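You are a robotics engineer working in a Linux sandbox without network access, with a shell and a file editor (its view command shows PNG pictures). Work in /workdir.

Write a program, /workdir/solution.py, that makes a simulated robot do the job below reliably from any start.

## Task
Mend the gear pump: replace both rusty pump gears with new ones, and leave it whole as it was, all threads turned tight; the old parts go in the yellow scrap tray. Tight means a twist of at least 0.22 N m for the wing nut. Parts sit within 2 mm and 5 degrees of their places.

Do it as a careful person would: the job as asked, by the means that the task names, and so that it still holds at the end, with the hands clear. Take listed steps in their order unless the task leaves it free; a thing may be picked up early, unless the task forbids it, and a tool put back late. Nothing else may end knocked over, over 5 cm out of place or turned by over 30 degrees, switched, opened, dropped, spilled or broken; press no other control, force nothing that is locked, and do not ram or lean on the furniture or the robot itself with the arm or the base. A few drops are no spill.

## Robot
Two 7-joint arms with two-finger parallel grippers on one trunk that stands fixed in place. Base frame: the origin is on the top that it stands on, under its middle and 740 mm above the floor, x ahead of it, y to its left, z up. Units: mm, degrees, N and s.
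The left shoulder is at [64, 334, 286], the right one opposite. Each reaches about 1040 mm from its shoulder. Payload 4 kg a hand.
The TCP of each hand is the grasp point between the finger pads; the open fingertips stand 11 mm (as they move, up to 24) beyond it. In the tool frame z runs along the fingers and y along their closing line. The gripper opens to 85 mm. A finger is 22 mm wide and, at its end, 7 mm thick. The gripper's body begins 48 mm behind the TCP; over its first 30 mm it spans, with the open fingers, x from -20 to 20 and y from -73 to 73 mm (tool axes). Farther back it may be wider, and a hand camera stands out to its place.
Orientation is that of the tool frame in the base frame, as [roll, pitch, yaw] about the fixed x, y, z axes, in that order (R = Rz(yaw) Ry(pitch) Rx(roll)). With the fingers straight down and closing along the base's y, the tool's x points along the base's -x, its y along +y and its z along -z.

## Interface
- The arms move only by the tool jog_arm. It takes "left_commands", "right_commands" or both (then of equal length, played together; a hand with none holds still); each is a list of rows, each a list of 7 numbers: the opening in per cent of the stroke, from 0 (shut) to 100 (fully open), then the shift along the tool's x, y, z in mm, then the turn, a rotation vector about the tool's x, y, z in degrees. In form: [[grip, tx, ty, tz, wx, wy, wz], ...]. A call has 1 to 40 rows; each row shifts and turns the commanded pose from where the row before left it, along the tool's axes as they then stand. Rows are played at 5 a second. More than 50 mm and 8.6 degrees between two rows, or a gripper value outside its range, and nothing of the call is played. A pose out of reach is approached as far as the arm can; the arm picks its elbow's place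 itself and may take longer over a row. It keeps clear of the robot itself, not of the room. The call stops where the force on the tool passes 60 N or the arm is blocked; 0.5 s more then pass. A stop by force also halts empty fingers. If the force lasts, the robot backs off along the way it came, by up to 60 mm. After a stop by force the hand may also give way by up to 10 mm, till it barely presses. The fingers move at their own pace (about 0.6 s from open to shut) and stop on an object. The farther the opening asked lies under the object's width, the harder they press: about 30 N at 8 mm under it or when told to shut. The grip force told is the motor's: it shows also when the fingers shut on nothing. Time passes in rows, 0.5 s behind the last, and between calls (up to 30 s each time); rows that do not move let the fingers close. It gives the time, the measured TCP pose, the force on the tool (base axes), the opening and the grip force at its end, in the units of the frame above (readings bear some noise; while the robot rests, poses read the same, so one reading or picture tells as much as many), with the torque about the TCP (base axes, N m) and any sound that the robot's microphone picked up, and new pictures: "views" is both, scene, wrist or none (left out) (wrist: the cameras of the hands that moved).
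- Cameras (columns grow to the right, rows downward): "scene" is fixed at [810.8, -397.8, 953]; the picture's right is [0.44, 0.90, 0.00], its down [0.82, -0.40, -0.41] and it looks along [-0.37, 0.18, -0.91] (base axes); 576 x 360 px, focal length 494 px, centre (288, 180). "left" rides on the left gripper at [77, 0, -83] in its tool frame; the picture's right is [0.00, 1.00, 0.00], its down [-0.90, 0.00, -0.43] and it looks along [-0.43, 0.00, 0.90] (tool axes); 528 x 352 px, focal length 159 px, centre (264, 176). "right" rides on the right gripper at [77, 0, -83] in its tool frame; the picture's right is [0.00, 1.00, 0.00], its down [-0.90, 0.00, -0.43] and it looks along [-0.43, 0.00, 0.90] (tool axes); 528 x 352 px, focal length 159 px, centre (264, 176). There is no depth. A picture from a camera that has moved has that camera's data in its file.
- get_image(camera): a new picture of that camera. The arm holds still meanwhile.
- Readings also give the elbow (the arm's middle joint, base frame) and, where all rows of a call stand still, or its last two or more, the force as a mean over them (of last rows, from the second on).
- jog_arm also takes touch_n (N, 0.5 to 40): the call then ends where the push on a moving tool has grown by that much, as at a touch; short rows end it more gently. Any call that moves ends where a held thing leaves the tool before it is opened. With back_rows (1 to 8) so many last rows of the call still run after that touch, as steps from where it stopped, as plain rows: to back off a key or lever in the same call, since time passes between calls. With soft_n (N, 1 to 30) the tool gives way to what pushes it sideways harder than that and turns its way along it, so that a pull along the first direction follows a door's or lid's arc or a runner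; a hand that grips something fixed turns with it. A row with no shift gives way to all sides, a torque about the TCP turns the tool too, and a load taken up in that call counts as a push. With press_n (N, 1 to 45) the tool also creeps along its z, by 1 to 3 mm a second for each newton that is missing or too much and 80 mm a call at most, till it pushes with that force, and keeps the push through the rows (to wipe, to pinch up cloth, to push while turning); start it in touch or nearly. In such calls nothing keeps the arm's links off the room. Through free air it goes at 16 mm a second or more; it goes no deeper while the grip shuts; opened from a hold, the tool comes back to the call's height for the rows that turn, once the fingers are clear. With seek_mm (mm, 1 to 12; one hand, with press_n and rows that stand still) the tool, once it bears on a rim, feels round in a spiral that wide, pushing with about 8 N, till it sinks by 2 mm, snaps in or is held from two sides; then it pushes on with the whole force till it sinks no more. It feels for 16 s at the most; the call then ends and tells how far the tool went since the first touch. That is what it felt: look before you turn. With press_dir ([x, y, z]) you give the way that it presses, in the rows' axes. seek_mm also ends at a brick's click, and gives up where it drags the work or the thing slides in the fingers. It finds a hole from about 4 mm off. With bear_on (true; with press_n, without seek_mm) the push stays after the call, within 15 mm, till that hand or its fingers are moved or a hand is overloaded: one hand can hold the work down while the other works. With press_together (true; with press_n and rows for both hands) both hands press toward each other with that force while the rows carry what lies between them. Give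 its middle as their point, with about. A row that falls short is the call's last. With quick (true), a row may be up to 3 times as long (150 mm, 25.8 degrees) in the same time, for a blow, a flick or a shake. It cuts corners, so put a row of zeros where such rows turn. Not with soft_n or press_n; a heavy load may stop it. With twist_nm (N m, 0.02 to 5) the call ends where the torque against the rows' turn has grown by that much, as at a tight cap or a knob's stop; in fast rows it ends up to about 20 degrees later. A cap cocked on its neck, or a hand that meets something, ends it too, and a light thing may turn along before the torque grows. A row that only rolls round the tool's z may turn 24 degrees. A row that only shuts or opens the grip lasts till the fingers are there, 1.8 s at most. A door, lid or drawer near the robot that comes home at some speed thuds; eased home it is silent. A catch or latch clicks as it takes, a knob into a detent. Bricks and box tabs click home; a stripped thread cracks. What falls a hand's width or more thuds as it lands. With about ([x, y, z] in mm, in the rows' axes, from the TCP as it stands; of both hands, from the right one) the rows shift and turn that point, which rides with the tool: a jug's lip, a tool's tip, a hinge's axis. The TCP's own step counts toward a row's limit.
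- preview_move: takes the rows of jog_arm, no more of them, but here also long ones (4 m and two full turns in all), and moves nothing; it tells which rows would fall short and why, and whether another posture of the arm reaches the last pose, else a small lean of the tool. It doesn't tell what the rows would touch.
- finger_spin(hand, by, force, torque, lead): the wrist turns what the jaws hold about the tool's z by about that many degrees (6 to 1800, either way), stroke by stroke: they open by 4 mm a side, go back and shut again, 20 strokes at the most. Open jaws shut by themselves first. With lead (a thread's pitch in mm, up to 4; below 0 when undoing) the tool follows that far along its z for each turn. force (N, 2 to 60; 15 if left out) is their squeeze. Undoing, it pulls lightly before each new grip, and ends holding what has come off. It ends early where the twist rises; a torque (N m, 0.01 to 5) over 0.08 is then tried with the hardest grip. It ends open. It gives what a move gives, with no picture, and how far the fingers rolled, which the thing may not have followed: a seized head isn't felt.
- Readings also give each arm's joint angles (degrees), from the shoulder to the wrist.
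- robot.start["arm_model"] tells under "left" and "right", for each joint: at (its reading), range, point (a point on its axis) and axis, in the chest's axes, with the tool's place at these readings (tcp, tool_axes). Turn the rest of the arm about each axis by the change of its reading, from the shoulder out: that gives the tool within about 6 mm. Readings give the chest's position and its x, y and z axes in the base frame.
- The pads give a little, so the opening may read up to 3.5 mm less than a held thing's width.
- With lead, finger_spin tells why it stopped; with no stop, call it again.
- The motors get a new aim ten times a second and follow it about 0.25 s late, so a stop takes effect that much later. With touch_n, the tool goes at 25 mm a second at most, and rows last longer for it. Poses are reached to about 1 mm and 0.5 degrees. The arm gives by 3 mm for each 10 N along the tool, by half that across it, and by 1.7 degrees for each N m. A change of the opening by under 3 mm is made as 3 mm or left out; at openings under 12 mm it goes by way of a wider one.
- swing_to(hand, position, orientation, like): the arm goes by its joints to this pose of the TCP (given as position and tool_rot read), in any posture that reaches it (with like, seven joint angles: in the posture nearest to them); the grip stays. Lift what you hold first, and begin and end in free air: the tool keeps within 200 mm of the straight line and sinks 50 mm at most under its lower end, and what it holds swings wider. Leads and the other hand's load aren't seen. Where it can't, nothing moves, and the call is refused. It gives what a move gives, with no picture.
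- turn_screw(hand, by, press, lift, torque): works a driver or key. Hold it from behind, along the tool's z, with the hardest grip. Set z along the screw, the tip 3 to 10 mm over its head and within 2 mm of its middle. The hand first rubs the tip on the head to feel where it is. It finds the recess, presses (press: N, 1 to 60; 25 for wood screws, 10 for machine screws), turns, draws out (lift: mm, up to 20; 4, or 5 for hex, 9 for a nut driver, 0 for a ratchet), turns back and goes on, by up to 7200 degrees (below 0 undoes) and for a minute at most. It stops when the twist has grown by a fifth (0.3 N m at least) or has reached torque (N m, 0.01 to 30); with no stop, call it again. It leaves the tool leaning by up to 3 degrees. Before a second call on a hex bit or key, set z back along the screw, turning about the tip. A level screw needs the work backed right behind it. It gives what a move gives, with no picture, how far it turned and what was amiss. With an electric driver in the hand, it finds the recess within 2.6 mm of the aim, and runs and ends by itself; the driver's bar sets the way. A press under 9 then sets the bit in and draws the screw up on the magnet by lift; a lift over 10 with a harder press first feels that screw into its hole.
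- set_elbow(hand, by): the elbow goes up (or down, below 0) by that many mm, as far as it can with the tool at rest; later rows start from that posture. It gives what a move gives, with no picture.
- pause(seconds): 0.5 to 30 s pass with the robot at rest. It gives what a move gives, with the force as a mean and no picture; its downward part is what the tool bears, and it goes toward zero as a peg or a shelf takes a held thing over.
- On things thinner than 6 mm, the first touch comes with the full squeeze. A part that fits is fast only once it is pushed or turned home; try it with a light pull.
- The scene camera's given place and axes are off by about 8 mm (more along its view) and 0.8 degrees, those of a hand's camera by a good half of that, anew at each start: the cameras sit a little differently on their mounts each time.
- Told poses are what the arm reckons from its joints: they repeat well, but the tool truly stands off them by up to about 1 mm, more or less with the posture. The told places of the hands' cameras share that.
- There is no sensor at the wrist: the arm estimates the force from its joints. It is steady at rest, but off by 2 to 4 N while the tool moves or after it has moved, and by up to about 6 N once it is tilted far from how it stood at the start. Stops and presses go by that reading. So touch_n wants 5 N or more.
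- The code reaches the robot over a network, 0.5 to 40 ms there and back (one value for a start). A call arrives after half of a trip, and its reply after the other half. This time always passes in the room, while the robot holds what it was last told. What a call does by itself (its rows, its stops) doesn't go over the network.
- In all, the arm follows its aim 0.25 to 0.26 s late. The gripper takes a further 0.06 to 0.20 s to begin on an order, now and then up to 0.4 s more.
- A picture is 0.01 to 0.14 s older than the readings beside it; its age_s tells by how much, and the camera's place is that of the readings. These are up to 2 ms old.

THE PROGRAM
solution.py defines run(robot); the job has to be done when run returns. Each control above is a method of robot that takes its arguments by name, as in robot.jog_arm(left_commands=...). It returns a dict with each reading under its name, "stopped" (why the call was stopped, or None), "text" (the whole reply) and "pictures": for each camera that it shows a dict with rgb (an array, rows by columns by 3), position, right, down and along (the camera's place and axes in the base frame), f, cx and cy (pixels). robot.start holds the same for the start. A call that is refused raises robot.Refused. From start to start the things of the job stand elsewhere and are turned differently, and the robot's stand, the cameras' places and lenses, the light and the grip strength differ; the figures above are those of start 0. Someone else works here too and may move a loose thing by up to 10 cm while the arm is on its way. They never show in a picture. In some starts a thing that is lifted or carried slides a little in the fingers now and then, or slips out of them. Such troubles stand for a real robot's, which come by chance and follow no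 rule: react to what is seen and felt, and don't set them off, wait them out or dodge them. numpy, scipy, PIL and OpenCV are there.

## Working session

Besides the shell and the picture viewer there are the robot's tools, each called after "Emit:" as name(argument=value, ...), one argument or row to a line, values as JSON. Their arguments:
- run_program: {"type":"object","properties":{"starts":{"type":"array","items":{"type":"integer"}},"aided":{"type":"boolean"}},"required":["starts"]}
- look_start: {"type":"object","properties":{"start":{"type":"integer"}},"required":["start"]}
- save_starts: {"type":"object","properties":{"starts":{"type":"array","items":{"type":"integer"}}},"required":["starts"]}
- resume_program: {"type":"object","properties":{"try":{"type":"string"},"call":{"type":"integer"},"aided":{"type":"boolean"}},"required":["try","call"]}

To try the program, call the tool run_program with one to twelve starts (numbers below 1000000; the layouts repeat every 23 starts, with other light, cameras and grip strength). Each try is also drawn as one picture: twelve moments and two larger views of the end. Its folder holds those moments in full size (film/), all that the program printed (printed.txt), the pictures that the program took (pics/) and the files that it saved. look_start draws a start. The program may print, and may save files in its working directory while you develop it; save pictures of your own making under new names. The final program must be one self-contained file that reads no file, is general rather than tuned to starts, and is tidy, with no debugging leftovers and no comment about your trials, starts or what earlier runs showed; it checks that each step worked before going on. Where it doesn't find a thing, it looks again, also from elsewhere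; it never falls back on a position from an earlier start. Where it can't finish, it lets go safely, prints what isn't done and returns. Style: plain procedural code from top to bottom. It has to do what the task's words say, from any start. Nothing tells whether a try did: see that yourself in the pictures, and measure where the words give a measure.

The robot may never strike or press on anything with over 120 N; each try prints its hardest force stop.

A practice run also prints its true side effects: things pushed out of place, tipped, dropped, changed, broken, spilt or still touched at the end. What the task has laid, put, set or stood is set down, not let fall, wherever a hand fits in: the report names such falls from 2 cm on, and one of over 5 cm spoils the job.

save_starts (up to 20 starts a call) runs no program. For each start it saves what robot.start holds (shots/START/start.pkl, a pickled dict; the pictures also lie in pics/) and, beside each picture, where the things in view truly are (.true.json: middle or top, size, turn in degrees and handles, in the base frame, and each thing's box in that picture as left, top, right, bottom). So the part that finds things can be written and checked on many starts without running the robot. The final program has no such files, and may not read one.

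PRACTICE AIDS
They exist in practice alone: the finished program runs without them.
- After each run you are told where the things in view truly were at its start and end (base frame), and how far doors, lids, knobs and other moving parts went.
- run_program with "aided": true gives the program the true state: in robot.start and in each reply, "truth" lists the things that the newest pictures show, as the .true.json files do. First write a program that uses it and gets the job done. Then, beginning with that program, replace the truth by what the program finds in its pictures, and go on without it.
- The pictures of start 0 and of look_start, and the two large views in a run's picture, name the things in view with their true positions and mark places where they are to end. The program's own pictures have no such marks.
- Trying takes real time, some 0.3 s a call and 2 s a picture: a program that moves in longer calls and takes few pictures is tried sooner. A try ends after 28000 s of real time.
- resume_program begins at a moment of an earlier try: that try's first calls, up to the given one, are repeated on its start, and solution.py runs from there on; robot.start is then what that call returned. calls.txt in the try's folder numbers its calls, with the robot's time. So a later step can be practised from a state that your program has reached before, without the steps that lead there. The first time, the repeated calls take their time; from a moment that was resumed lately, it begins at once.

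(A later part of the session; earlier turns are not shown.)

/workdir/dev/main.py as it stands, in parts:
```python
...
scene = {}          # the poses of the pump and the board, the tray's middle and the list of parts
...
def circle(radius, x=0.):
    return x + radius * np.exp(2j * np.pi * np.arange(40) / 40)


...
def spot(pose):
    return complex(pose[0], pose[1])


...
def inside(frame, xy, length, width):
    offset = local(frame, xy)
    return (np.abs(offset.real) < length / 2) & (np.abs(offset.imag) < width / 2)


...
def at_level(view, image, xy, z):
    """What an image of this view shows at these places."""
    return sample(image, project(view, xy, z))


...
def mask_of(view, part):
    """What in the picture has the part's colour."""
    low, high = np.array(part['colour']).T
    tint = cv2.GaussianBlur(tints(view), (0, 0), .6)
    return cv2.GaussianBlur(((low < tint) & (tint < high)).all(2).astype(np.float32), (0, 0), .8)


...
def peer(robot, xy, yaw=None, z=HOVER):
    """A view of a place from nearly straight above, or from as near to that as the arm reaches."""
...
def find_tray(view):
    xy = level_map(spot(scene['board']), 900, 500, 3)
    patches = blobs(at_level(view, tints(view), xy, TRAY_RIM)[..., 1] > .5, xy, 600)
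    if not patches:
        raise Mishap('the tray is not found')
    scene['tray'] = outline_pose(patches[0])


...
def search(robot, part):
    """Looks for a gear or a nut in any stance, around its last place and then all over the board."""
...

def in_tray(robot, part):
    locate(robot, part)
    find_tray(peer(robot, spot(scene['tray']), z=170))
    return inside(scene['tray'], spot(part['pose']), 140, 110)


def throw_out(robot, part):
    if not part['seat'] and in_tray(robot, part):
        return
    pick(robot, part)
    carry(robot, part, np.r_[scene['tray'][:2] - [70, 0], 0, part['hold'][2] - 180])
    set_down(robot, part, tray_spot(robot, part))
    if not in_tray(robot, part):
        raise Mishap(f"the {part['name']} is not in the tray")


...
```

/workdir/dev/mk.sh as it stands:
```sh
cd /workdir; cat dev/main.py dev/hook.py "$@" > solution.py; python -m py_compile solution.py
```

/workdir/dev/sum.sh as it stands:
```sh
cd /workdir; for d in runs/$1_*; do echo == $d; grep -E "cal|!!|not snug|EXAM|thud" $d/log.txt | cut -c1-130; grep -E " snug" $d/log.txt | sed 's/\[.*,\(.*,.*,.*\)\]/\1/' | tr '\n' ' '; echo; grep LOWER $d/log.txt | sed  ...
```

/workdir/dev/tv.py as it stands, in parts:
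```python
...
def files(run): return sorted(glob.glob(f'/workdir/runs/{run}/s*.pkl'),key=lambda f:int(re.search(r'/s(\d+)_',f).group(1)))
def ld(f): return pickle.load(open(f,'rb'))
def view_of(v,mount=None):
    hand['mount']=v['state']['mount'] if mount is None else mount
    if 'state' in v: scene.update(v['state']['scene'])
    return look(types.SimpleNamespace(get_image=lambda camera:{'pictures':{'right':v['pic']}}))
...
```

Emit:
run_program(
  starts=[1012,1014,1015,1016,1017,1018,1020,1034],
)

```text
start 1012: the program ran to its end; ended at 1238 s after 791 calls; force stops 0; side effects: none; picture: runs/036_start1012/film.png
truly, at the start (base frame, mm): new pump gear middle [519.0, -328.0, 37.0], turned 109.0 degrees; new pump gear middle [593.0, -329.0, 37.0], turned -110.0 degrees; bronze wear plate middle [475.0, -183.0, 64.0], turned 0.0 degrees; red pump cover middle [475.0, -183.0, 79.0], turned 0.0 degrees; wing nut middle [432.0, -183.0, 97.0], turned 0.0 degrees; wing nut middle [518.0, -183.0, 97.0], turned 0.0 degrees; scrap top [690.0, -140.0, 16.0], turned 0.0 degrees; gear pump leaflet middle [506.0, 101.0, 133.0], turned 8.0 degrees; red pump body middle [475.0, -183.0, 56.0], turned 0.0 degrees; gear pump job board middle [475.0, -195.0, 11.0], turned 0.0 degrees
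truly, at the end (base frame, mm): new pump gear middle [490.0, -183.0, 56.0], turned 106.0 degrees; new pump gear middle [460.0, -183.0, 56.0], turned 119.0 degrees; bronze wear plate middle [475.0, -183.0, 64.0], turned 0.0 degrees; red pump cover middle [475.0, -183.0, 79.0], turned 0.0 degrees; wing nut middle [431.0, -183.0, 97.0], turned -40.0 degrees; wing nut middle [517.0, -183.0, 97.0], turned -38.0 degrees; rusty pump gear middle [646.0, -156.0, 41.0], turned 0.0 degrees; rusty pump gear middle [645.0, -108.0, 41.0], turned 15.0 degrees; scrap top [690.0, -140.0, 16.0], turned 0.0 degrees; red pump body middle [474.0, -183.0, 56.0], turned 0.0 degrees; gear pump job board middle [475.0, -195.0, 11.0], turned 0.0 degrees; yellow scrap tray middle [690.0, -140.0, 26.0], turned 0.0 degrees; gear pump leaflet middle [506.0, 101.0, 133.0], turned 8.0 degrees
new gear: the new gear has moved
The pump is mended.
t 1238.1

start 1014: the program ran to its end; ended at 959 s after 679 calls; force stops 0; side effects: none; picture: runs/036_start1014/film.png
truly, at the start (base frame, mm): new pump gear middle [597.0, -318.0, 37.0], turned 85.0 degrees; new pump gear middle [418.0, -287.0, 37.0], turned 46.0 degrees; bronze wear plate middle [475.0, -183.0, 64.0], turned 0.0 degrees; red pump cover middle [475.0, -183.0, 79.0], turned 0.0 degrees; wing nut middle [432.0, -183.0, 97.0], turned 0.0 degrees; wing nut middle [518.0, -183.0, 97.0], turned 0.0 degrees; scrap top [690.0, -140.0, 16.0], turned 0.0 degrees; gear pump leaflet middle [490.0, 107.0, 133.0], turned -4.0 degrees; red pump body middle [475.0, -183.0, 56.0], turned 0.0 degrees; gear pump job board middle [475.0, -195.0, 11.0], turned 0.0 degrees; yellow scrap tray middle [690.0, -140.0,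 26.0], turned 0.0 degrees
truly, at the end (base frame, mm): new pump gear middle [460.0, -183.0, 56.0], turned 90.0 degrees; new pump gear middle [490.0, -183.0, 56.0], turned 45.0 degrees; bronze wear plate middle [475.0, -183.0, 64.0], turned 0.0 degrees; red pump cover middle [475.0, -183.0, 79.0], turned 0.0 degrees; wing nut middle [432.0, -183.0, 97.0], turned -40.0 degrees; wing nut middle [518.0, -183.0, 97.0], turned -38.0 degrees; rusty pump gear middle [645.0, -153.0, 41.0], turned 0.0 degrees; rusty pump gear middle [655.0, -107.0, 41.0], turned 15.0 degrees; scrap top [690.0, -140.0, 16.0], turned 0.0 degrees; red pump body middle [475.0, -183.0, 56.0], turned 0.0 degrees; gear pump job board middle [475.0, -195.0, 11.0], turned 0.0 degrees; yellow scrap tray middle [690.0, -140.0, 26.0], turned 0.0 degrees; gear pump leaflet middle [490.0, 107.0, 133.0], turned -4.0 degrees
The pump is mended.
t 959.3

start 1015: the program ran to its end; ended at 950 s after 641 calls; force stops 0; side effects: none; picture: runs/036_start1015/film.png
truly, at the start (base frame, mm): new pump gear middle [629.0, -322.0, 37.0], turned -148.0 degrees; new pump gear middle [646.0, -257.0, 37.0], turned 142.0 degrees; bronze wear plate middle [525.0, -183.0, 64.0], turned 0.0 degrees; red pump cover middle [525.0, -183.0, 79.0], turned 0.0 degrees; wing nut middle [482.0, -183.0, 97.0], turned 0.0 degrees; wing nut middle [568.0, -183.0, 97.0], turned 0.0 degrees; scrap top [740.0, -140.0, 16.0], turned 0.0 degrees; gear pump leaflet middle [419.0, 117.0, 133.0], turned 3.0 degrees; red pump body middle [525.0, -183.0, 56.0], turned 0.0 degrees; gear pump job board middle [525.0, -195.0, 11.0], turned 0.0 degrees; yellow scrap tray middle [740.0, -140.0, 26.0],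 turned 0.0 degrees
truly, at the end (base frame, mm): new pump gear middle [540.0, -184.0, 56.0], turned -164.0 degrees; new pump gear middle [510.0, -184.0, 56.0], turned 150.0 degrees; bronze wear plate middle [525.0, -184.0, 64.0], turned 0.0 degrees; red pump cover middle [525.0, -184.0, 79.0], turned 0.0 degrees; wing nut middle [482.0, -183.0, 97.0], turned -40.0 degrees; wing nut middle [568.0, -183.0, 97.0], turned -25.0 degrees; rusty pump gear middle [698.0, -149.0, 41.0], turned 1.0 degrees; rusty pump gear middle [743.0, -167.0, 41.0], turned 14.0 degrees; scrap top [740.0, -140.0, 16.0], turned 0.0 degrees; red pump body middle [525.0, -183.0, 56.0], turned 0.0 degrees; gear pump job board middle [525.0, -195.0, 11.0], turned 0.0 degrees; yellow scrap tray middle [740.0, -140.0, 26.0], turned 0.0 degrees; gear pump leaflet middle [419.0, 117.0, 133.0], turned 3.0 degrees
The pump is mended.
t 950.1

start 1016: the program ran to its end; ended at 1124 s after 805 calls; force stops 0; side effects: none; picture: runs/036_start1016/film.png
truly, at the start (base frame, mm): new pump gear middle [345.0, -181.0, 37.0], turned 4.0 degrees; new pump gear middle [715.0, -335.0, 37.0], turned -7.0 degrees; bronze wear plate middle [475.0, -183.0, 64.0], turned 0.0 degrees; red pump cover middle [475.0, -183.0, 79.0], turned 0.0 degrees; wing nut middle [432.0, -183.0, 97.0], turned 0.0 degrees; wing nut middle [518.0, -183.0, 97.0], turned 0.0 degrees; scrap top [690.0, -140.0, 16.0], turned 0.0 degrees; gear pump leaflet middle [428.0, 103.0, 133.0], turned -6.0 degrees; red pump body middle [475.0, -183.0, 56.0], turned 0.0 degrees; gear pump job board middle [475.0, -195.0, 11.0], turned 0.0 degrees; yellow scrap tray middle [690.0, -140.0, 26.0], turned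 0.0 degrees
truly, at the end (base frame, mm): new pump gear middle [490.0, -183.0, 56.0], turned 14.0 degrees; new pump gear middle [460.0, -183.0, 56.0], turned 2.0 degrees; bronze wear plate middle [475.0, -183.0, 64.0], turned 0.0 degrees; red pump cover middle [475.0, -183.0, 79.0], turned 0.0 degrees; wing nut middle [432.0, -183.0, 97.0], turned -47.0 degrees; wing nut middle [518.0, -183.0, 97.0], turned -30.0 degrees; rusty pump gear middle [645.0, -170.0, 41.0], turned 0.0 degrees; rusty pump gear middle [661.0, -124.0, 41.0], turned 15.0 degrees; scrap top [690.0, -140.0, 16.0], turned 0.0 degrees; red pump body middle [475.0, -183.0, 56.0], turned 0.0 degrees; gear pump leaflet middle [428.0, 103.0, 133.0], turned -6.0 degrees; gear pump job board middle [475.0, -195.0, 11.0], turned 0.0 degrees
new gear: stopped in row 2 (right hand): the held thing left the tool; the commanded pose is now the measured one
The pump is not mended, as the rusty gear is not found. In their seats: ['wing nut', 'wing nut', 'cover', 'wear plate', 'new gear', 'new gear']
t 1123.7

start 1017: the program ran to its end; ended at 1040 s after 719 calls; force stops 0; side effects: none; picture: runs/036_start1017/film.png
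truly, at the start (base frame, mm): new pump gear middle [565.0, -268.0, 37.0], turned -171.0 degrees; new pump gear middle [605.0, -337.0, 37.0], turned -138.0 degrees; bronze wear plate middle [475.0, -183.0, 64.0], turned 0.0 degrees; red pump cover middle [475.0, -183.0, 79.0], turned 0.0 degrees; wing nut middle [432.0, -183.0, 97.0], turned 0.0 degrees; wing nut middle [518.0, -183.0, 97.0], turned 0.0 degrees; scrap top [690.0, -140.0, 16.0], turned 0.0 degrees; gear pump leaflet middle [400.0, 119.0, 133.0], turned 8.0 degrees; red pump body middle [475.0, -183.0, 56.0], turned 0.0 degrees; yellow scrap tray middle [690.0, -140.0, 26.0], turned 0.0 degrees; gear pump job board middle [475.0, -195.0, 11.0], turned 0.0 degrees
truly, at the end (base frame, mm): new pump gear middle [460.0, -183.0, 56.0], turned -180.0 degrees; new pump gear middle [490.0, -183.0, 56.0], turned 135.0 degrees; bronze wear plate middle [475.0, -183.0, 64.0], turned 0.0 degrees; red pump cover middle [475.0, -183.0, 79.0], turned 0.0 degrees; wing nut middle [432.0, -184.0, 97.0], turned -41.0 degrees; wing nut middle [518.0, -183.0, 97.0], turned -30.0 degrees; rusty pump gear middle [645.0, -155.0, 41.0], turned 0.0 degrees; rusty pump gear middle [655.0, -108.0, 41.0], turned 15.0 degrees; scrap top [690.0, -140.0, 16.0], turned 0.0 degrees; red pump body middle [475.0, -183.0, 56.0], turned 0.0 degrees; gear pump job board middle [475.0, -195.0, 11.0], turned 0.0 degrees; yellow scrap tray middle [690.0, -140.0, 26.0], turned 0.0 degrees; gear pump leaflet middle [400.0, 119.0, 133.0], turned 8.0 degrees
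new gear: the new gear has moved
The pump is mended.
t 1039.7

start 1018: the program ran to its end; ended at 958 s after 653 calls; force stops 0; side effects: none; picture: runs/036_start1018/film.png
truly, at the start (base frame, mm): new pump gear middle [607.0, -343.0, 37.0], turned 98.0 degrees; new pump gear middle [796.0, -280.0, 37.0], turned -103.0 degrees; bronze wear plate middle [525.0, -183.0, 64.0], turned 0.0 degrees; red pump cover middle [525.0, -183.0, 79.0], turned 0.0 degrees; wing nut middle [482.0, -183.0, 97.0], turned 0.0 degrees; wing nut middle [568.0, -183.0, 97.0], turned 0.0 degrees; scrap top [701.0, -134.0, 16.0], turned 115.0 degrees; gear pump leaflet middle [579.0, 102.0, 133.0], turned -1.0 degrees; red pump body middle [525.0, -183.0, 56.0], turned 0.0 degrees; yellow scrap tray middle [701.0, -134.0, 26.0], turned 115.0 degrees; gear pump job board middle [525.0, -195.0, 11.0], turned 0.0 degrees
truly, at the end (base frame, mm): new pump gear middle [510.0, -184.0, 56.0], turned 90.0 degrees; new pump gear middle [540.0, -184.0, 56.0], turned -75.0 degrees; bronze wear plate middle [525.0, -184.0, 64.0], turned -1.0 degrees; red pump cover middle [525.0, -184.0, 79.0], turned 0.0 degrees; wing nut middle [482.0, -184.0, 97.0], turned -33.0 degrees; wing nut middle [568.0, -184.0, 97.0], turned -27.0 degrees; rusty pump gear middle [658.0, -107.0, 41.0], turned 1.0 degrees; rusty pump gear middle [677.0, -153.0, 41.0], turned 15.0 degrees; scrap top [701.0, -134.0, 16.0], turned 115.0 degrees; red pump body middle [525.0, -184.0, 56.0], turned 0.0 degrees; gear pump job board middle [525.0, -195.0, 11.0], turned 0.0 degrees; yellow scrap tray middle [701.0, -134.0, 26.0], turned 115.0 degrees; gear pump leaflet middle [579.0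, 102.0, 133.0], turned -1.0 degrees
The pump is mended.
t 957.9

start 1020: the program ran to its end; ended at 1055 s after 707 calls; force stops 0; side effects: none; picture: runs/036_start1020/film.png
truly, at the start (base frame, mm): new pump gear middle [625.0, -334.0, 37.0], turned 6.0 degrees; new pump gear middle [591.0, -246.0, 37.0], turned 98.0 degrees; bronze wear plate middle [475.0, -183.0, 64.0], turned 0.0 degrees; red pump cover middle [475.0, -183.0, 79.0], turned 0.0 degrees; wing nut middle [432.0, -183.0, 97.0], turned 0.0 degrees; wing nut middle [518.0, -183.0, 97.0], turned 0.0 degrees; scrap top [690.0, -140.0, 16.0], turned 0.0 degrees; gear pump leaflet middle [373.0, 98.0, 133.0], turned 0.0 degrees; red pump body middle [475.0, -183.0, 56.0], turned 0.0 degrees; gear pump job board middle [475.0, -195.0, 11.0], turned 0.0 degrees; yellow scrap tray middle [690.0, -140.0, 26.0], turned 0.0 degrees
truly, at the end (base frame, mm): new pump gear middle [490.0, -183.0, 56.0], turned 106.0 degrees; new pump gear middle [460.0, -183.0, 56.0], turned 90.0 degrees; bronze wear plate middle [475.0, -183.0, 64.0], turned 0.0 degrees; red pump cover middle [475.0, -183.0, 79.0], turned 0.0 degrees; wing nut middle [432.0, -183.0, 97.0], turned -55.0 degrees; wing nut middle [518.0, -183.0, 97.0], turned -40.0 degrees; rusty pump gear middle [645.0, -146.0, 41.0], turned 0.0 degrees; rusty pump gear middle [689.0, -170.0, 41.0], turned 14.0 degrees; scrap top [690.0, -140.0, 16.0], turned 0.0 degrees; red pump body middle [475.0, -183.0, 56.0], turned 0.0 degrees; gear pump job board middle [475.0, -195.0, 11.0], turned 0.0 degrees; yellow scrap tray middle [690.0, -140.0, 26.0], turned 0.0 degrees; gear pump leaflet middle [373.0, 98.0, 133.0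], turned 0.0 degrees
new gear: the new gear has moved
The pump is mended.
t 1055.3

start 1034: the program ran to its end; ended at 946 s after 659 calls; force stops 0; side effects: none; picture: runs/036_start1034/film.png
truly, at the start (base frame, mm): new pump gear middle [695.0, -261.0, 37.0], turned 119.0 degrees; new pump gear middle [688.0, -340.0, 37.0], turned 130.0 degrees; bronze wear plate middle [525.0, -183.0, 64.0], turned 0.0 degrees; red pump cover middle [525.0, -183.0, 79.0], turned 0.0 degrees; wing nut middle [482.0, -183.0, 97.0], turned 0.0 degrees; wing nut middle [568.0, -183.0, 97.0], turned 0.0 degrees; scrap top [740.0, -140.0, 16.0], turned 0.0 degrees; gear pump leaflet middle [633.0, 120.0, 133.0], turned 8.0 degrees; red pump body middle [525.0, -183.0, 56.0], turned 0.0 degrees; gear pump job board middle [525.0, -195.0, 11.0], turned 0.0 degrees
truly, at the end (base frame, mm): new pump gear middle [510.0, -183.0, 56.0], turned 121.0 degrees; new pump gear middle [540.0, -183.0, 56.0], turned 134.0 degrees; bronze wear plate middle [525.0, -183.0, 64.0], turned 0.0 degrees; red pump cover middle [526.0, -183.0, 79.0], turned 0.0 degrees; wing nut middle [482.0, -183.0, 97.0], turned -32.0 degrees; wing nut middle [568.0, -183.0, 97.0], turned -40.0 degrees; rusty pump gear middle [697.0, -161.0, 41.0], turned 0.0 degrees; rusty pump gear middle [710.0, -116.0, 41.0], turned 15.0 degrees; scrap top [740.0, -140.0, 16.0], turned 0.0 degrees; red pump body middle [525.0, -183.0, 56.0], turned 0.0 degrees; gear pump job board middle [525.0, -195.0, 11.0], turned 0.0 degrees; yellow scrap tray middle [740.0, -140.0, 26.0], turned 0.0 degrees; gear pump leaflet middle [633.0, 120.0, 133.0], turned 8.0 degrees
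The pump is mended.
t 946.1
```

```bash
cd /workdir; tail -32 runs/036_start1016/log.txt | cut -c1-150; sh dev/sum.sh 036 | grep -v EXAM | cut -c1-160
```

```text
1032.4 == throw_out rusty gear
1034.1 s110 sight gear  [ 646.3 -170.1   16.    30.4] 0.24  
1035.1 s111 scan gear  [ 644.6 -170.1   16.    -0.3] 0.32  
1036.9 s112 scan gear  [ 646.3 -170.2   16.     0. ] 0.21  
1043.8 s116 EXAMINE (644-178j) 44 [ 636.1 -169.3   16.   178. ] -0.03 None
1058.6 s117 scan gear  [ 661.2 -160.2   16.    14.8] 0.11  
1061.2 s118 scan gear  [ 645.  -170.7   16.    -0.3] 0.37  
1063.2 s119 scan gear  [ 645.6 -170.3   16.    27.1] 0.22  
1065.2 s120 scan gear  [ 645.3 -170.3   16.    -1.2] 0.35  
1067.2 s121 scan gear  [ 646.5 -170.1   16.    30.5] 0.22  
1069.2 s122 scan gear  [ 645.5 -170.    16.    -2.9] 0.29  
1071.2 s123 scan gear  [ 645.7 -169.9   16.    26.9] 0.22  
1073.2 s124 scan gear  [ 474.5 -228.    50.    23.5] 0.14  
1078.9 s125 scan gear  [ 490.2 -182.9   51.    -6.1] 0.05  
1084.7 s126 scan gear  [ 644.6 -170.4   16.    30.8] 0.34  
1086.6 s127 scan gear  [ 645.4 -170.2   16.    26.3] 0.19  
1088.6 s128 scan gear  [ 644.7 -169.9   16.    29.6] 0.29  
1090.6 s129 scan gear  [ 645.4 -170.1   16.    25.9] 0.22  
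1092.8 s130 scan gear  [ 479.9 -139.4   50.     9.9] 0.13  
1094.2 s131 scan gear  [ 456.8 -185.8   31.   -13.1] 0.00  
1096.8 s132 scan gear  [ 645.7 -170.3   16.    28.9] 0.33  
1098.2 s133 scan gear  [ 646.7 -170.6   16.     0.3] 0.21  
1099.5 s134 scan gear  [ 645.6 -170.2   16.    -2.2] 0.30  
1100.7 s135 scan gear  [ 645.6 -169.9   16.    -3. ] 0.23  
1102.8 s136 scan gear  [ 474.3 -227.    50.    20.9] 0.14  
1108.4 s137 scan gear  [ 486.8 -182.7   51.    -5.2] 0.04  
1114.1 s138 scan gear  [ 645.1 -170.5   16.    30.6] 0.33  
1115.3 s139 scan gear  [ 645.3 -170.    16.    -3.1] 0.22  
1116.6 s140 scan gear  [ 644.9 -169.8   16.    29.5] 0.33  
1117.8 s141 scan gear  [ 646.7 -170.1   16.     0. ] 0.21  
1119.9 s142 scan gear  [ 492.1 -155.9   30.    -0.3] 0.12  
1121.3 s143 scan gear  [ 456.8 -185.8   31.   -13.1] 0.00  
== runs/036_start1012
  35.9 cal [-3.4, 2.87, -2.51, -0.43, 0.12, -0.08] [474.73, -182.86, 12.0, 0.02] 0.55
 471.7 !! recover new gear [ 593.  -328.5   75.4 -170.3    0.1    0.1] 29.3
1045.1 snug  0.58, 0.57, 0.49 -70.6 0 1225.0 snug  0.56, 0.43, 0.66 -69.2 0 
N:0.0 N:-0.6 C:0.1 P:-0.0 R:-0.2 R:-0.4 G:0.2 G:-0.1 P:21.9 P:0.1 C:0.2 N:0.4 N:0.4 
== runs/036_start1014
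  36.4 cal [-5.5, 2.96, -10.55, -0.21, -0.13, 0.03] [474.59, -182.7, 12.0, 0.03] 0.53
 754.1 snug  0.62, 0.39, 0.72 -70.6 0  945.4 snug  0.61, 0.39, 0.65 -68.5 0 
N:-0.1 N:-0.5 C:-0.1 P:-0.3 R:-0.1 R:-0.2 G:-0.33 G:0.1 P:37.9 P:38.3 P:0.3 C:0.7 N:0.2 N:5.0 N:5.2 N:0.8 
== runs/036_start1015
  36.5 cal [1.89, 0.81, -13.16, -0.18, 0.12, -0.27] [524.6, -183.09, 12.0, 0.11] 0.52
 762.0 snug  0.36, 0.53, 0.78 -69.3 0  935.4 snug  0.57, 0.52, 0.52 -53.5 0 
N:0.2 N:-0.1 C:-0.2 P:-0.3 R:-0.0 R:-0.29 G:-0.0 G:-0.2 P:0.2 C:0.4 N:0.7 N:0.4 
== runs/036_start1016
  36.5 cal [0.64, -4.11, -10.79, 0.25, 0.17, -0.21] [474.55, -183.09, 12.0, -0.25] 0.44
  72.6   jog carry-move [476.5, -78.9, 170.8] [-1.5, -1.1, -0.3] -0.02 0.0 ['heard: thud', 'stopped in row 2 (right hand): the hel
  73.9 !! recover new gear [ 476.5  -78.9  154.8 -180.1    0.1   -0.1] 0.0
 859.6 snug  0.57, 0.43, 0.57 -77.1 0 1026.0 snug  0.4, 0.54, 0.63 -58.7 0 
G:-0.1 N:-0.5 N:-0.5 C:-0.1 P:-0.3 R:-0.3 R:-0.2 G:0.5 G:0.4 P:-0.0 C:-0.2 N:0.0 N:0.4 
== runs/036_start1017
  36.2 cal [0.7, 1.66, 0.8, 0.07, 0.41, -0.32] [474.15, -182.84, 12.0, 0.23] 0.55
 492.8 !! recover new gear [ 605.  -336.5   75.5 -168.3   -0.    -0.1] 29.3
 854.1 snug  0.44, 0.48, 0.72 -70.9 0 1026.5 snug  0.38, 0.68, 0.58 -59.8 0 
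N:0.2 N:-0.3 C:-0.3 P:-0.4 R:-0.1 R:0.1 G:0.1 G:0.1 G:-0.1 P:18.1 P:0.0 C:0.3 N:0.6 N:0.1 
== runs/036_start1018
  27.6 cal [-1.99, 3.12, 0.11, -0.42, 0.28, 0.14] [524.87, -183.3, 12.0, -0.38] 0.53
 769.0 snug  0.56, 0.59, 0.64 -62.5 0  945.3 snug  0.61, 0.65, 0.33 -56.2 0 
N:-0.1 N:-0.1 C:-0.3 P:-0.3 R:-0.1 R:-0.2 G:0.1 G:0.08 P:0.2 C:0.3 N:0.3 N:0.5 
== runs/036_start1020
  36.2 cal [-2.1, -3.08, -1.02, 0.42, -0.13, 0.23] [474.93, -182.33, 12.0, 0.01] 0.58
 491.8 !! recover new gear [ 625.1 -333.8   75.2 -174.8    0.2    0.2] 28.8
 865.9 snug  0.53, 0.54, 0.56 -84.4 0 1041.0 snug  0.48, 0.67, 0.52 -69.8 0 
N:-0.6 N:-0.7 C:-0.3 P:-0.4 R:-0.0 R:-0.1 G:-0.1 G:0.2 P:0.2 C:0.3 N:0.4 N:0.4 
== runs/036_start1034
  36.1 cal [-2.28, 3.75, -2.83, -0.32, -0.12, -0.16] [525.6, -182.73, 12.0, -0.1] 0.54
 753.1 snug  0.59, 0.6, 0.55 -61.0 0  932.6 snug  0.63, 0.43, 0.75 -70.9 0 
N:-0.3 N:0.2 C:-0.3 P:-0.7 R:0.1 R:0.3 G:0.57 G:-0.1 P:0.5 C:0.4 N:4.2 N:4.3 N:0.0 N:5.9 N:5.5 N:0.1 
```

```bash
cd /workdir && for d in runs/036_* runs/026_* runs/025_*; do echo -n "$d R: "; grep -E "sight gear .* 16\. " $d/log.txt | sed 's/.*\] //' | tr -d '\n'; echo -n " G: ";  grep -E "sight gear .* 12\. " $d/log.txt | sed 's/.*\] //' | tr -d '\n'; echo; done | sed 's/  */ /g'; cat dev/vw.py; cat dev/tv.py; ls runs/036_start1016/pics | sed -n 108,113p
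```

```text
runs/036_start1012 R: 0.34 0.34 0.32 0.33 G: 0.66 0.57 0.67 0.11 0.67 0.58 
runs/036_start1014 R: 0.35 0.42 0.31 0.40 G: 0.64 0.66 0.62 0.67 
runs/036_start1015 R: 0.39 0.45 0.33 0.39 G: 0.64 0.63 0.60 0.63 
runs/036_start1016 R: 0.21 0.25 0.43 0.24 G: 0.58 0.54 0.55 0.52 0.50 0.56 0.53 
runs/036_start1017 R: 0.33 0.38 0.32 0.38 G: 0.67 0.65 0.68 0.67 0.17 0.67 
runs/036_start1018 R: 0.32 0.32 0.30 0.36 G: 0.53 0.67 0.52 0.66 
runs/036_start1020 R: 0.38 0.40 0.32 0.40 G: 0.69 0.68 0.66 0.69 0.17 0.65 
runs/036_start1034 R: 0.31 0.43 0.29 0.42 G: 0.67 0.63 0.65 0.65 
runs/026_start1013 R: 0.34 0.46 G: 0.58 0.68 0.68 0.64 0.53 0.65 
runs/026_start1028 R: 0.36 0.46 G: 0.65 0.64 0.64 0.64 
runs/026_start1029 R: 0.36 0.41 G: 0.69 0.75 0.63 0.74 0.09 0.14 0.68 
runs/026_start1030 R: 0.38 0.41 G: 0.75 0.75 0.75 0.75 0.14 0.71 
runs/026_start1031 R: 0.34 0.32 G: 0.50 0.58 0.46 0.56 
runs/026_start1032 R: 0.32 0.40 G: 0.68 0.60 0.66 0.57 
runs/026_start1033 R: 0.36 0.45 G: 0.72 0.72 0.70 0.69 
runs/026_start1034 R: G: 0.69 0.64 
runs/025_start1019 R: 0.31 0.39 G: 0.51 0.54 0.52 0.13 0.47 0.53 
runs/025_start1023 R: 0.34 0.36 G: 0.68 0.70 0.67 0.69 
runs/025_start1024 R: 0.38 0.43 G: 0.63 0.57 0.63 0.48 
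runs/025_start1025 R: 0.35 0.37 G: 0.70 0.67 0.66 0.66 0.65 0.64 0.58 0.67 
runs/025_start1026 R: 0.33 0.46 G: 0.60 0.59 0.59 0.60 
runs/025_start1027 R: 0.34 0.42 G: 0.52 0.59 0.50 0.58 
import sys, pickle, cv2, numpy as np
# usage: vw.py scale cols file[:x0,y0,x1,y1] ...
sc=float(sys.argv[1]); cols=int(sys.argv[2]); ims=[]
for a in sys.argv[3:]:
    f,*c=a.split(":"); import glob; f=sorted(glob.glob(f))[-1]
    im = pickle.load(open(f,'rb'))['pic']['rgb'][...,::-1] if f.endswith('pkl') else cv2.imread(f)
    if c:
        x0,y0,x1,y1=map(int,c[0].split(',')); im=im[y0:y1,x0:x1]
    ims.append(cv2.resize(im,None,fx=sc,fy=sc,interpolation=cv2.INTER_CUBIC))
h=max(i.shape[0] for i in ims); w=max(i.shape[1] for i in ims)
ims=[np.pad(i,((0,h-i.shape[0]),(0,w-i.shape[1]),(0,0))) for i in ims]
while len(ims)%cols: ims.append(ims[0]*0)
cv2.imwrite('/workdir/v/m.png',np.vstack([np.hstack(ims[i:i+cols]) for i in range(0,len(ims),cols)]))
import sys; sys.path.insert(0,'/workdir/dev')
import pickle,re,glob,time,types
from rect import sheet
import main
from main import *
np.set_printoptions(precision=2,suppress=True,linewidth=200)
def files(run): return sorted(glob.glob(f'/workdir/runs/{run}/s*.pkl'),key=lambda f:int(re.search(r'/s(\d+)_',f).group(1)))
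def ld(f): return pickle.load(open(f,'rb'))
def view_of(v,mount=None):
    hand['mount']=v['state']['mount'] if mount is None else mount
    if 'state' in v: scene.update(v['state']['scene'])
    return look(types.SimpleNamespace(get_image=lambda camera:{'pictures':{'right':v['pic']}}))
RUNS=['011_start1','011_start3','012_start2','012_start4','012_start5','012_start6']
def draw(view, model, pose, box=330, pad=12):
    xy,z = placed(model[:,0], np.array([pose], float)); uv = project(view, xy,z)[0]; uv=np.c_[uv.real,uv.imag]
    e=local(pose,spot(view['eye'])); seen = ((np.r_[e.real,e.imag,view['eye'][2]-pose[2]]-model[:,0])*model[:,2]).sum(1)>0
    lo = np.clip(uv.min(0) - pad, 0, [500, 330]).astype(int); hi = np.clip(uv.max(0) + pad, lo + 10, [528, 352]).astype(int)
    k = box / max(hi - lo)
    im = cv2.resize(view['rgb'][lo[1]:hi[1], lo[0]:hi[0], ::-1], None, fx=k, fy=k, interpolation=cv2.INTER_CUBIC)
    for u in uv[seen]:
        q = np.round((u - lo + .5) * k - .5).astype(int)
        if 0 <= q[0] < im.shape[1] and 0 <= q[1] < im.shape[0]: cv2.circle(im, tuple(map(int, q)), 1, (255, 255, 0), -1)
    return im
def axis_err(d1,d2,depths=(30,60,110,140)):
    a=np.radians(25.5); M=np.array([[0,1,0],[-np.cos(a),0,-np.sin(a)],[-np.sin(a),0,np.cos(a)]]).T; C=np.array([77.4,0,-82.2]); out=[]
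    c=[(C+M@d[:3],M@Rotation.from_rotvec(d[3:],degrees=True).as_matrix()) for d in(d1,d2)]
    for z in depths:
        r=c[1][1]@(c[0][1].T@(np.array([0,0,z])-c[0][0])); out.append((c[1][0]+r*(z-c[1][0][2])/r[2])[:2])
    return np.array(out).T
395_right.png
397_right.json
397_right.png
399_right.json
399_right.png
401_right.json
```

```bash
cd /workdir && ls runs/036_start1015 | grep sight | tr '\n' ' '; python dev/vw.py 4 2 "runs/036_start1016/s110*:194,50,334,160" "runs/036_start1016/s111*:194,50,334,160" "runs/036_start1016/s108*:194,50,334,160" "runs/036_start1015/s*sight*:194,50,334,160"
```

```text
s010_sight-peer.pkl s013_sight-peer.pkl s017_sight-peer.pkl s021_sight-peer.pkl s024_sight-peer.pkl s027_sight-peer.pkl s031_sight-peer.pkl s036_sight-peer.pkl s039_sight-peer.pkl s044_sight-peer.pkl s049_sight-peer.pkl s054_sight-peer.pkl s059_sight-peer.pkl s067_sight-peer.pkl s074_sight-peer.pkl s076_sight-peer.pkl 
```

View /workdir/v/m.png

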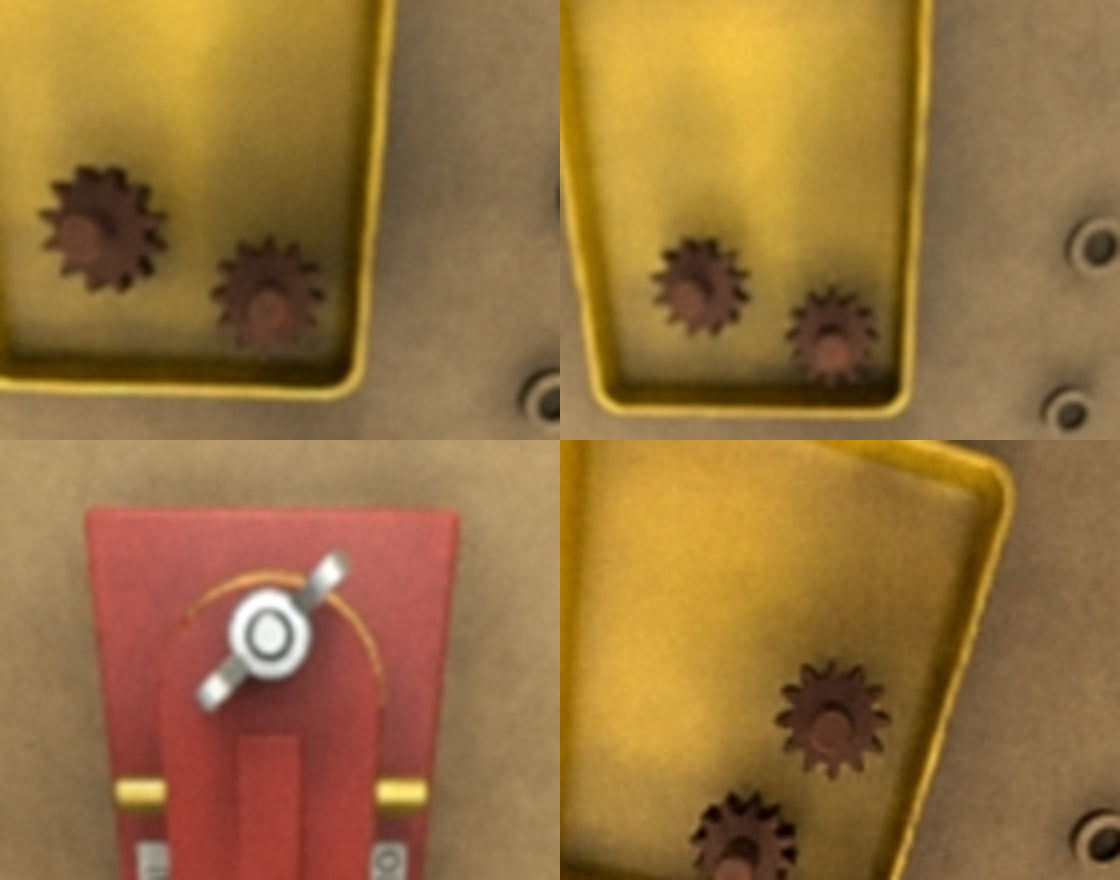

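```bash
cd /workdir && python - <<'E'
import glob,re
for r in ['022','023','032','033','034','035']:
  for f in glob.glob(f'runs/{r}_*/log.txt'):
    cur=None; T=[];F=[]
    for l in open(f):
        if ' == ' in l: cur='rusty' in l
        m=re.search(r'(scan|sight) gear .*\] (-?[\d.]+) err (\S+) (\S+) (\S+) (\S+)( tilt (\d+))?',l)
        if m and cur:
            ok=abs(float(m[3]))<4 and abs(float(m[4]))<4 and not (m[8] and int(m[8])>10)
            (T if ok else F).append(float(m[2]))
    print(f,'true',sorted(T)[:6],'false',sorted(F)[-10:])
E
```

```text
runs/022_start4/log.txt true [] false []
runs/023_start4/log.txt true [] false []
runs/032_start1034/log.txt true [] false [0.15, 0.15, 0.15, 0.16, 0.16, 0.16, 0.16, 0.16, 0.16, 0.17]
runs/033_start1034/log.txt true [] false [0.17, 0.17, 0.18, 0.18, 0.18, 0.19, 0.19, 0.21, 0.22, 0.22]
runs/034_start1034/log.txt true [0.29, 0.38, 0.39, 0.4, 0.42, 0.42] false [0.16, 0.16, 0.16, 0.16, 0.16, 0.17, 0.17, 0.17, 0.17, 0.19]
runs/035_start1034/log.txt true [] false [0.1, 0.12, 0.12, 0.13, 0.13, 0.13, 0.14, 0.16]
```

```bash
cd /workdir && cat > dev/t27.py <<'E'
from tv import *
for d in sorted(glob.glob('/workdir/runs/03[456]_*')):
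    out=[]
    for f in files(d.split('/')[-1]):
        if 'in_tray' in f:
            v=ld(f); view=view_of(v)
            for p in scene['parts']:
                if p['name']=='rusty gear' and p['pose'] is not None and not p['seat']:
                    m=at_level(view, mask_of(view,p), circle(7, spot(p['pose']))[None], p['pose'][2]+25).mean()
                    out.append(round(float(m),2))
    print(d[-14:],out)
E
cd dev && python t27.py
```

```text
/034_start1034 [0.98, 0.96, 1.0, 0.71, 0.96, 0.64, 1.0, 0.99, 1.0, 0.93, 1.0, 0.99, 1.0, 0.93, 0.0]
/035_start1034 [0.9, 0.9, 0.92, 0.94, 0.89, 0.94, 0.92, 0.93, 0.94, 0.91]
/036_start1012 [0.94, 0.99, 0.94, 0.95, 0.97, 0.98, 0.99]
/036_start1014 [0.99, 0.98, 0.99, 0.99, 1.0, 0.98, 1.0]
/036_start1015 [0.99, 0.99, 1.0, 0.99, 0.99, 0.97, 0.97]
/036_start1016 [1.0, 1.0, 1.0]
/036_start1017 [0.96, 1.0, 1.0, 0.99, 1.0, 0.99, 1.0]
/036_start1018 [0.92, 0.99, 1.0, 0.99, 0.99, 0.96, 0.99]
/036_start1020 [0.99, 0.96, 0.99, 0.94, 0.96, 0.98, 0.99]
/036_start1034 [0.97, 0.94, 1.0, 0.95, 1.0, 0.98, 1.0]
```

```bash
cd /workdir && python - <<'E'
s=open('dev/main.py').read()
a=s[s.index("def in_tray"):s.index("def throw_out")]
s=s.replace(a,'''def in_tray(robot, part):
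    """Whether a rusty gear is in the tray. It is searched for unless its colour shows where it was put."""
    view, pose = peer(robot, spot(scene['tray']), z=170), part['pose']
    find_tray(view)
    if part['astray'] or at_level(view, mask_of(view, part), circle(7, spot(pose))[None], pose[2] + 25).mean() < .5:
        search(robot, part)
    return inside(scene['tray'], spot(part['pose']), 140, 110)


''')
open('dev/main.py','w').write(s)
E
for k in 1012 1017 1020; do echo == $k; grep -B2 -A400 '!! recover' runs/036_start$k/log.txt | awk '/== put_in wear/{exit} {print}' | grep -vE "body|hold|LOWER" | sed 's/  */ /g' | cut -c1-100; done; echo; grep -B1 -A12 '!! recover' runs/036_start1016/log.txt | sed 's/  */ /g'| cut -c1-100
```

```text
== 1012
 467.9 GRIPS (np.float64(0.0), 0, 28)
 471.7 s040 pick gear [ 588.7 -327.2 12.4 9.9] 0.03 
 471.7 !! recover new gear [ 593. -328.5 75.4 -170.3 0.1 0.1] 29.3
 479.6 s042 scan gear [ 677.3 -301.3 12. 1.3] 0.17 
 485.9 s046 EXAMINE (689-294j) 119 [ 684.3 -298.6 12. 18.8] 0.10 None
 500.3 s050 EXAMINE (469-376j) 90 [ 498. -402.2 0. -3.9] -0.11 None
 513.1 s054 EXAMINE (505-170j) 90 [ 511.2 -181. 60. 1.4] -0.07 None
 513.1 GRIPS (np.float64(0.0), 0, 56)
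 535.8 s055 pick gear 119 [ 686.2 -298.4 10.8 18.8] 0.57 
 569.9 s057 sight gear [ 436.9 -279.7 12. -4.1] 0.11 
 571.0 s058 scan gear [ 494. -233.9 30. 0.6] 0.15 
 578.0 s062 EXAMINE (436-283j) 44 [ 438. -285.3 12. -82.2] 0.08 None
 596.8 s066 EXAMINE (316-359j) 90 [ 346.7 -389.7 12. 151.7] -0.20 None
 621.9 s070 EXAMINE (416-329j) 90 [ 427.8 -312.4 12. -90.1] -0.06 None
 643.5 s074 EXAMINE (508-177j) 90 [ 510.8 -181.5 60. 0.3] -0.05 None
 664.2 s078 EXAMINE (442-197j) 119 [ 433. -183.4 60. 133.7] -0.06 None
 685.1 s082 EXAMINE (506-225j) 90 [ 493. -198.3 60. 91.9] -0.06 None
 685.1 GRIPS (np.float64(0.0), 0, 56)
 711.8 s083 pick gear 44 [ 437.6 -283.5 12.8 -82.2] 0.23 
 741.6 s085 sight gear [ 439.6 -286.5 12. -15. ] 0.67 
 741.6 GRIPS (np.float64(0.0), 0, 28)
 745.4 s086 pick gear [ 439.6 -287.2 12.3 -15. ] 0.62 
 769.7 s088 fit gear [ 459.6 -183.2 31. 0.1] 0.68 
 769.7 == put_in new gear
 772.3 s090 sight gear [ 518.8 -328. 12. 18.2] 0.58 
 772.3 GRIPS (np.float64(0.0), 0, 28)
 776.1 s091 pick gear [ 518.9 -328.3 13.2 18.2] 0.60 
 801.5 s093 fit gear [ 489.7 -183. 31. 15.8] 0.77 
== 1017
 488.9 GRIPS (np.float64(0.0), 0, 28)
 492.8 s045 pick gear [ 606.6 -334. 15.7 11.7] 0.03 
 492.8 !! recover new gear [ 605. -336.5 75.5 -168.3 -0. -0.1] 29.3
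 499.2 s047 scan gear [ 668.9 -279.5 12. 26.1] 0.16 
 505.1 s051 EXAMINE (665-285j) 90 [ 660.5 -293.4 12. 38.5] 0.14 None
 505.1 GRIPS (np.float64(0.005670514155238862), 0, 56)
 517.4 s052 pick gear 90 [ 657.4 -293.5 9.7 38.5] 0.20 
 547.5 s054 scan gear [ 463.1 -208.4 30. 26.3] 0.14 
 553.0 s058 EXAMINE (459-290j) 90 [ 457.4 -284.2 12. -88.9] 0.21 None
 553.0 GRIPS (np.float64(0.0), 0, 56)
 566.2 s059 pick gear 90 [ 457.8 -284. 13.3 -88.9] 0.26 
 596.6 s061 sight gear [ 472.5 -290.6 12. -14.6] 0.17 
 597.9 s062 scan gear [ 473. -294.4 12. -0.3] 0.68 
 599.0 s063 scan gear [ 472.5 -294.2 12. 0. ] 0.66 
 599.8 s064 sight gear [ 472.8 -294.4 12. 0. ] 0.67 
 599.8 GRIPS (np.float64(0.0), 0, 28)
 603.5 s065 pick gear [ 473.3 -294.9 13.5 0. ] 0.63 
 627.5 s067 fit gear [ 490.2 -184.1 31. 14.6] 0.77 
== 1020
 487.9 GRIPS (np.float64(0.0), 0, 28)
 491.8 s045 pick gear [ 627.7 -332.1 15.4 5.4] 0.03 
 491.8 !! recover new gear [ 625.1 -333.8 75.2 -174.8 0.2 0.2] 28.8
 498.5 s047 scan gear [ 700.9 -202.7 12. 28.7] 0.15 
 505.7 s051 EXAMINE (550-291j) 90 [ 549. -290.4 12. 150.1] 0.10 None
 519.7 s055 EXAMINE (550-331j) 90 [ 541.3 -300.1 12. 151.7] -0.00 None
 540.3 s059 EXAMINE (520-331j) 90 [ 543.5 -299.4 0. 175.8] -0.05 None
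 540.3 GRIPS (np.float64(0.0), 0, 56)
 559.4 s060 pick gear 90 [ 550.5 -291.3 17.7 150.1] 0.21 
 594.0 s062 sight gear [ 479.2 -292. 12. -11. ] 0.17 
 595.1 s063 scan gear [ 475.6 -293.4 12. 4.2] 0.70 
 596.3 s064 scan gear [ 475.5 -293.8 12. 4.2] 0.66 
 597.2 s065 sight gear [ 475.3 -293.5 12. 4. ] 0.65 
 597.2 GRIPS (np.float64(0.0), 0, 28)
 601.5 s066 pick gear [ 475.2 -293.8 11.6 4. ] 0.67 
 627.6 s068 fit gear [ 489.9 -182.7 31. 15.7] 0.79 

 72.6 jog carry-move [476.5, -78.9, 170.8] [-1.5, -1.1, -0.3] -0.02 0.0 ['heard: thud', 'stopped in 
 73.9 !! recover new gear [ 476.5 -78.9 154.8 -180.1 0.1 -0.1] 0.0
 77.1 s020 scan gear [479.8 -77.4 12. 2.9] 0.46 
 78.2 s021 scan gear [479.3 -77.6 12. 2.9] 0.49 
 79.1 s022 sight gear [479.7 -77.4 12. 2.9] 0.52 
 79.1 GRIPS (np.float64(0.0), 0, 28)
 82.9 s023 pick gear [480.6 -77. 14.1 2.9] 0.54 
 100.3 LOWER new gear off [-0.2 0. -0.2] then [-0.5 0.6] short -0.1 hold [ -0.1 -40.7 -0. 0. ] F [-0
 105.2 s025 sight gear [475.3 -77.8 12. -0.2] 0.50 
 105.2 == take_off wing nut
 106.5 s026 find_pump body S [ 475.2 -182.9 12. -0.2] 0.50 
 106.5 s026 come_to_nut wing [ 431.4 -182.7 86. 0.5] 0.49 
 218.8 pull 0.0 -12.5 -0.5
 222.4 pull 0.1 -10.1 1.4
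```

```bash
cd /workdir && cat dev/t26.py; grep -H EXAMINE runs/02[456]_*/log.txt runs/036_*/log.txt | sed 's/  */ /g; s/runs.//; s/.log.txt//; s/EXAMINE//; s/None//' | awk '$NF>-0.02' | cut -c1-90
```

```text
from tv import *
from multiprocessing import Pool
cv2.setNumThreads(1)
KIND={'wing nut':(NUT,STEEL),'rusty gear':(GEAR,RUST),'new gear':(GEAR,STEEL)}
def job(a):
    run,n,xy,name,old=a
    V=[ld(glob.glob(f'/workdir/runs/{run}/s{k:03d}_*')[0]) for k in range(n-3,n+1)]; vs=[view_of(v) for v in V]
    it=iter(vs); main.peer=lambda *a,**k: next(it)
    part=dict(KIND[name][0],colour=KIND[name][1])
    st,pose,mark=main.examine(None,part,xy)
    T=[t for v in V for t in v['truth'] or [] if t['name'].startswith(name[:3]) and t['name'].endswith(name[-3:])]
    t=min(T,key=lambda t:abs(spot(t['centre'])-spot(pose))) if T else None
    return f"{run[:3]} {n} {name[:3]} {st['tilt']} {pose.round()} {mark:.2f} was {old} "+(f"d={abs(spot(t['centre'])-spot(pose)):.0f} tilt {t['tilt']}" if t else '')
jobs=[]
for d in sorted(glob.glob('/workdir/runs/02[1-6]_*')+glob.glob('/workdir/runs/03[23]_*')):
    seen=[]
    for l in open(d+'/log.txt'):
        m=re.search(r'== \w+ (.*)',l)
        if m: name=m.group(1)
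        m=re.search(r's(\d+) EXAMINE (\(.*?\)) (\d+) .*?\] ([-0-9.]+)',l)
        if m:
            xy=complex(m.group(2))
            if all(abs(xy-o)>12 for o in seen): seen.append(xy); jobs.append((d.split('/')[-1],int(m.group(1)),xy,name,m.group(3)+':'+m.group(4)))
print(len(jobs))
for r in Pool(2).imap(job,jobs): print(r,flush=True)
024_start1021: 519.8 s051  (531-321j) 90 [ 526.3 -315.2 12. 165.7] 0.12 
025_start1019: 503.3 s051  (629-312j) 90 [ 634.9 -311.8 12. 2.4] 0.18 
025_start1019: 531.6 s058  (640-312j) 90 [ 634.7 -311.9 12. 5.3] 0.13 
025_start1019: 561.0 s065  (639-310j) 90 [ 634.6 -311.6 12. 4.5] 0.14 
026_start1029: 199.7 s027  (494-103j) 118 [ 497.4 -102.9 12. -188. ] 0.24 
026_start1029: 244.8 s034  (664-311j) 118 [ 663.4 -309.4 12. -88.2] 0.23 
026_start1029: 548.5 s068  (793-286j) 119 [ 789.4 -281.8 12. -51.1] 0.10 
026_start1029: 612.7 s081  (490-278j) 90 [ 487.3 -272.2 12. -91.5] 0.20 
026_start1029: 811.1 s113  (665-313j) 118 [ 663.5 -309.1 12. -87.6] 0.20 
026_start1030: 510.4 s052  (713-314j) 90 [ 711.2 -316.3 12. -129.8] 0.07 
036_start1012: 485.9 s046  (689-294j) 119 [ 684.3 -298.6 12. 18.8] 0.10 
036_start1012: 578.0 s062  (436-283j) 44 [ 438. -285.3 12. -82.2] 0.08 
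036_start1017: 505.1 s051  (665-285j) 90 [ 660.5 -293.4 12. 38.5] 0.14 
036_start1017: 553.0 s058  (459-290j) 90 [ 457.4 -284.2 12. -88.9] 0.21 
036_start1020: 505.7 s051  (550-291j) 90 [ 549. -290.4 12. 150.1] 0.10 
036_start1020: 519.7 s055  (550-331j) 90 [ 541.3 -300.1 12. 151.7] -0.00 
```

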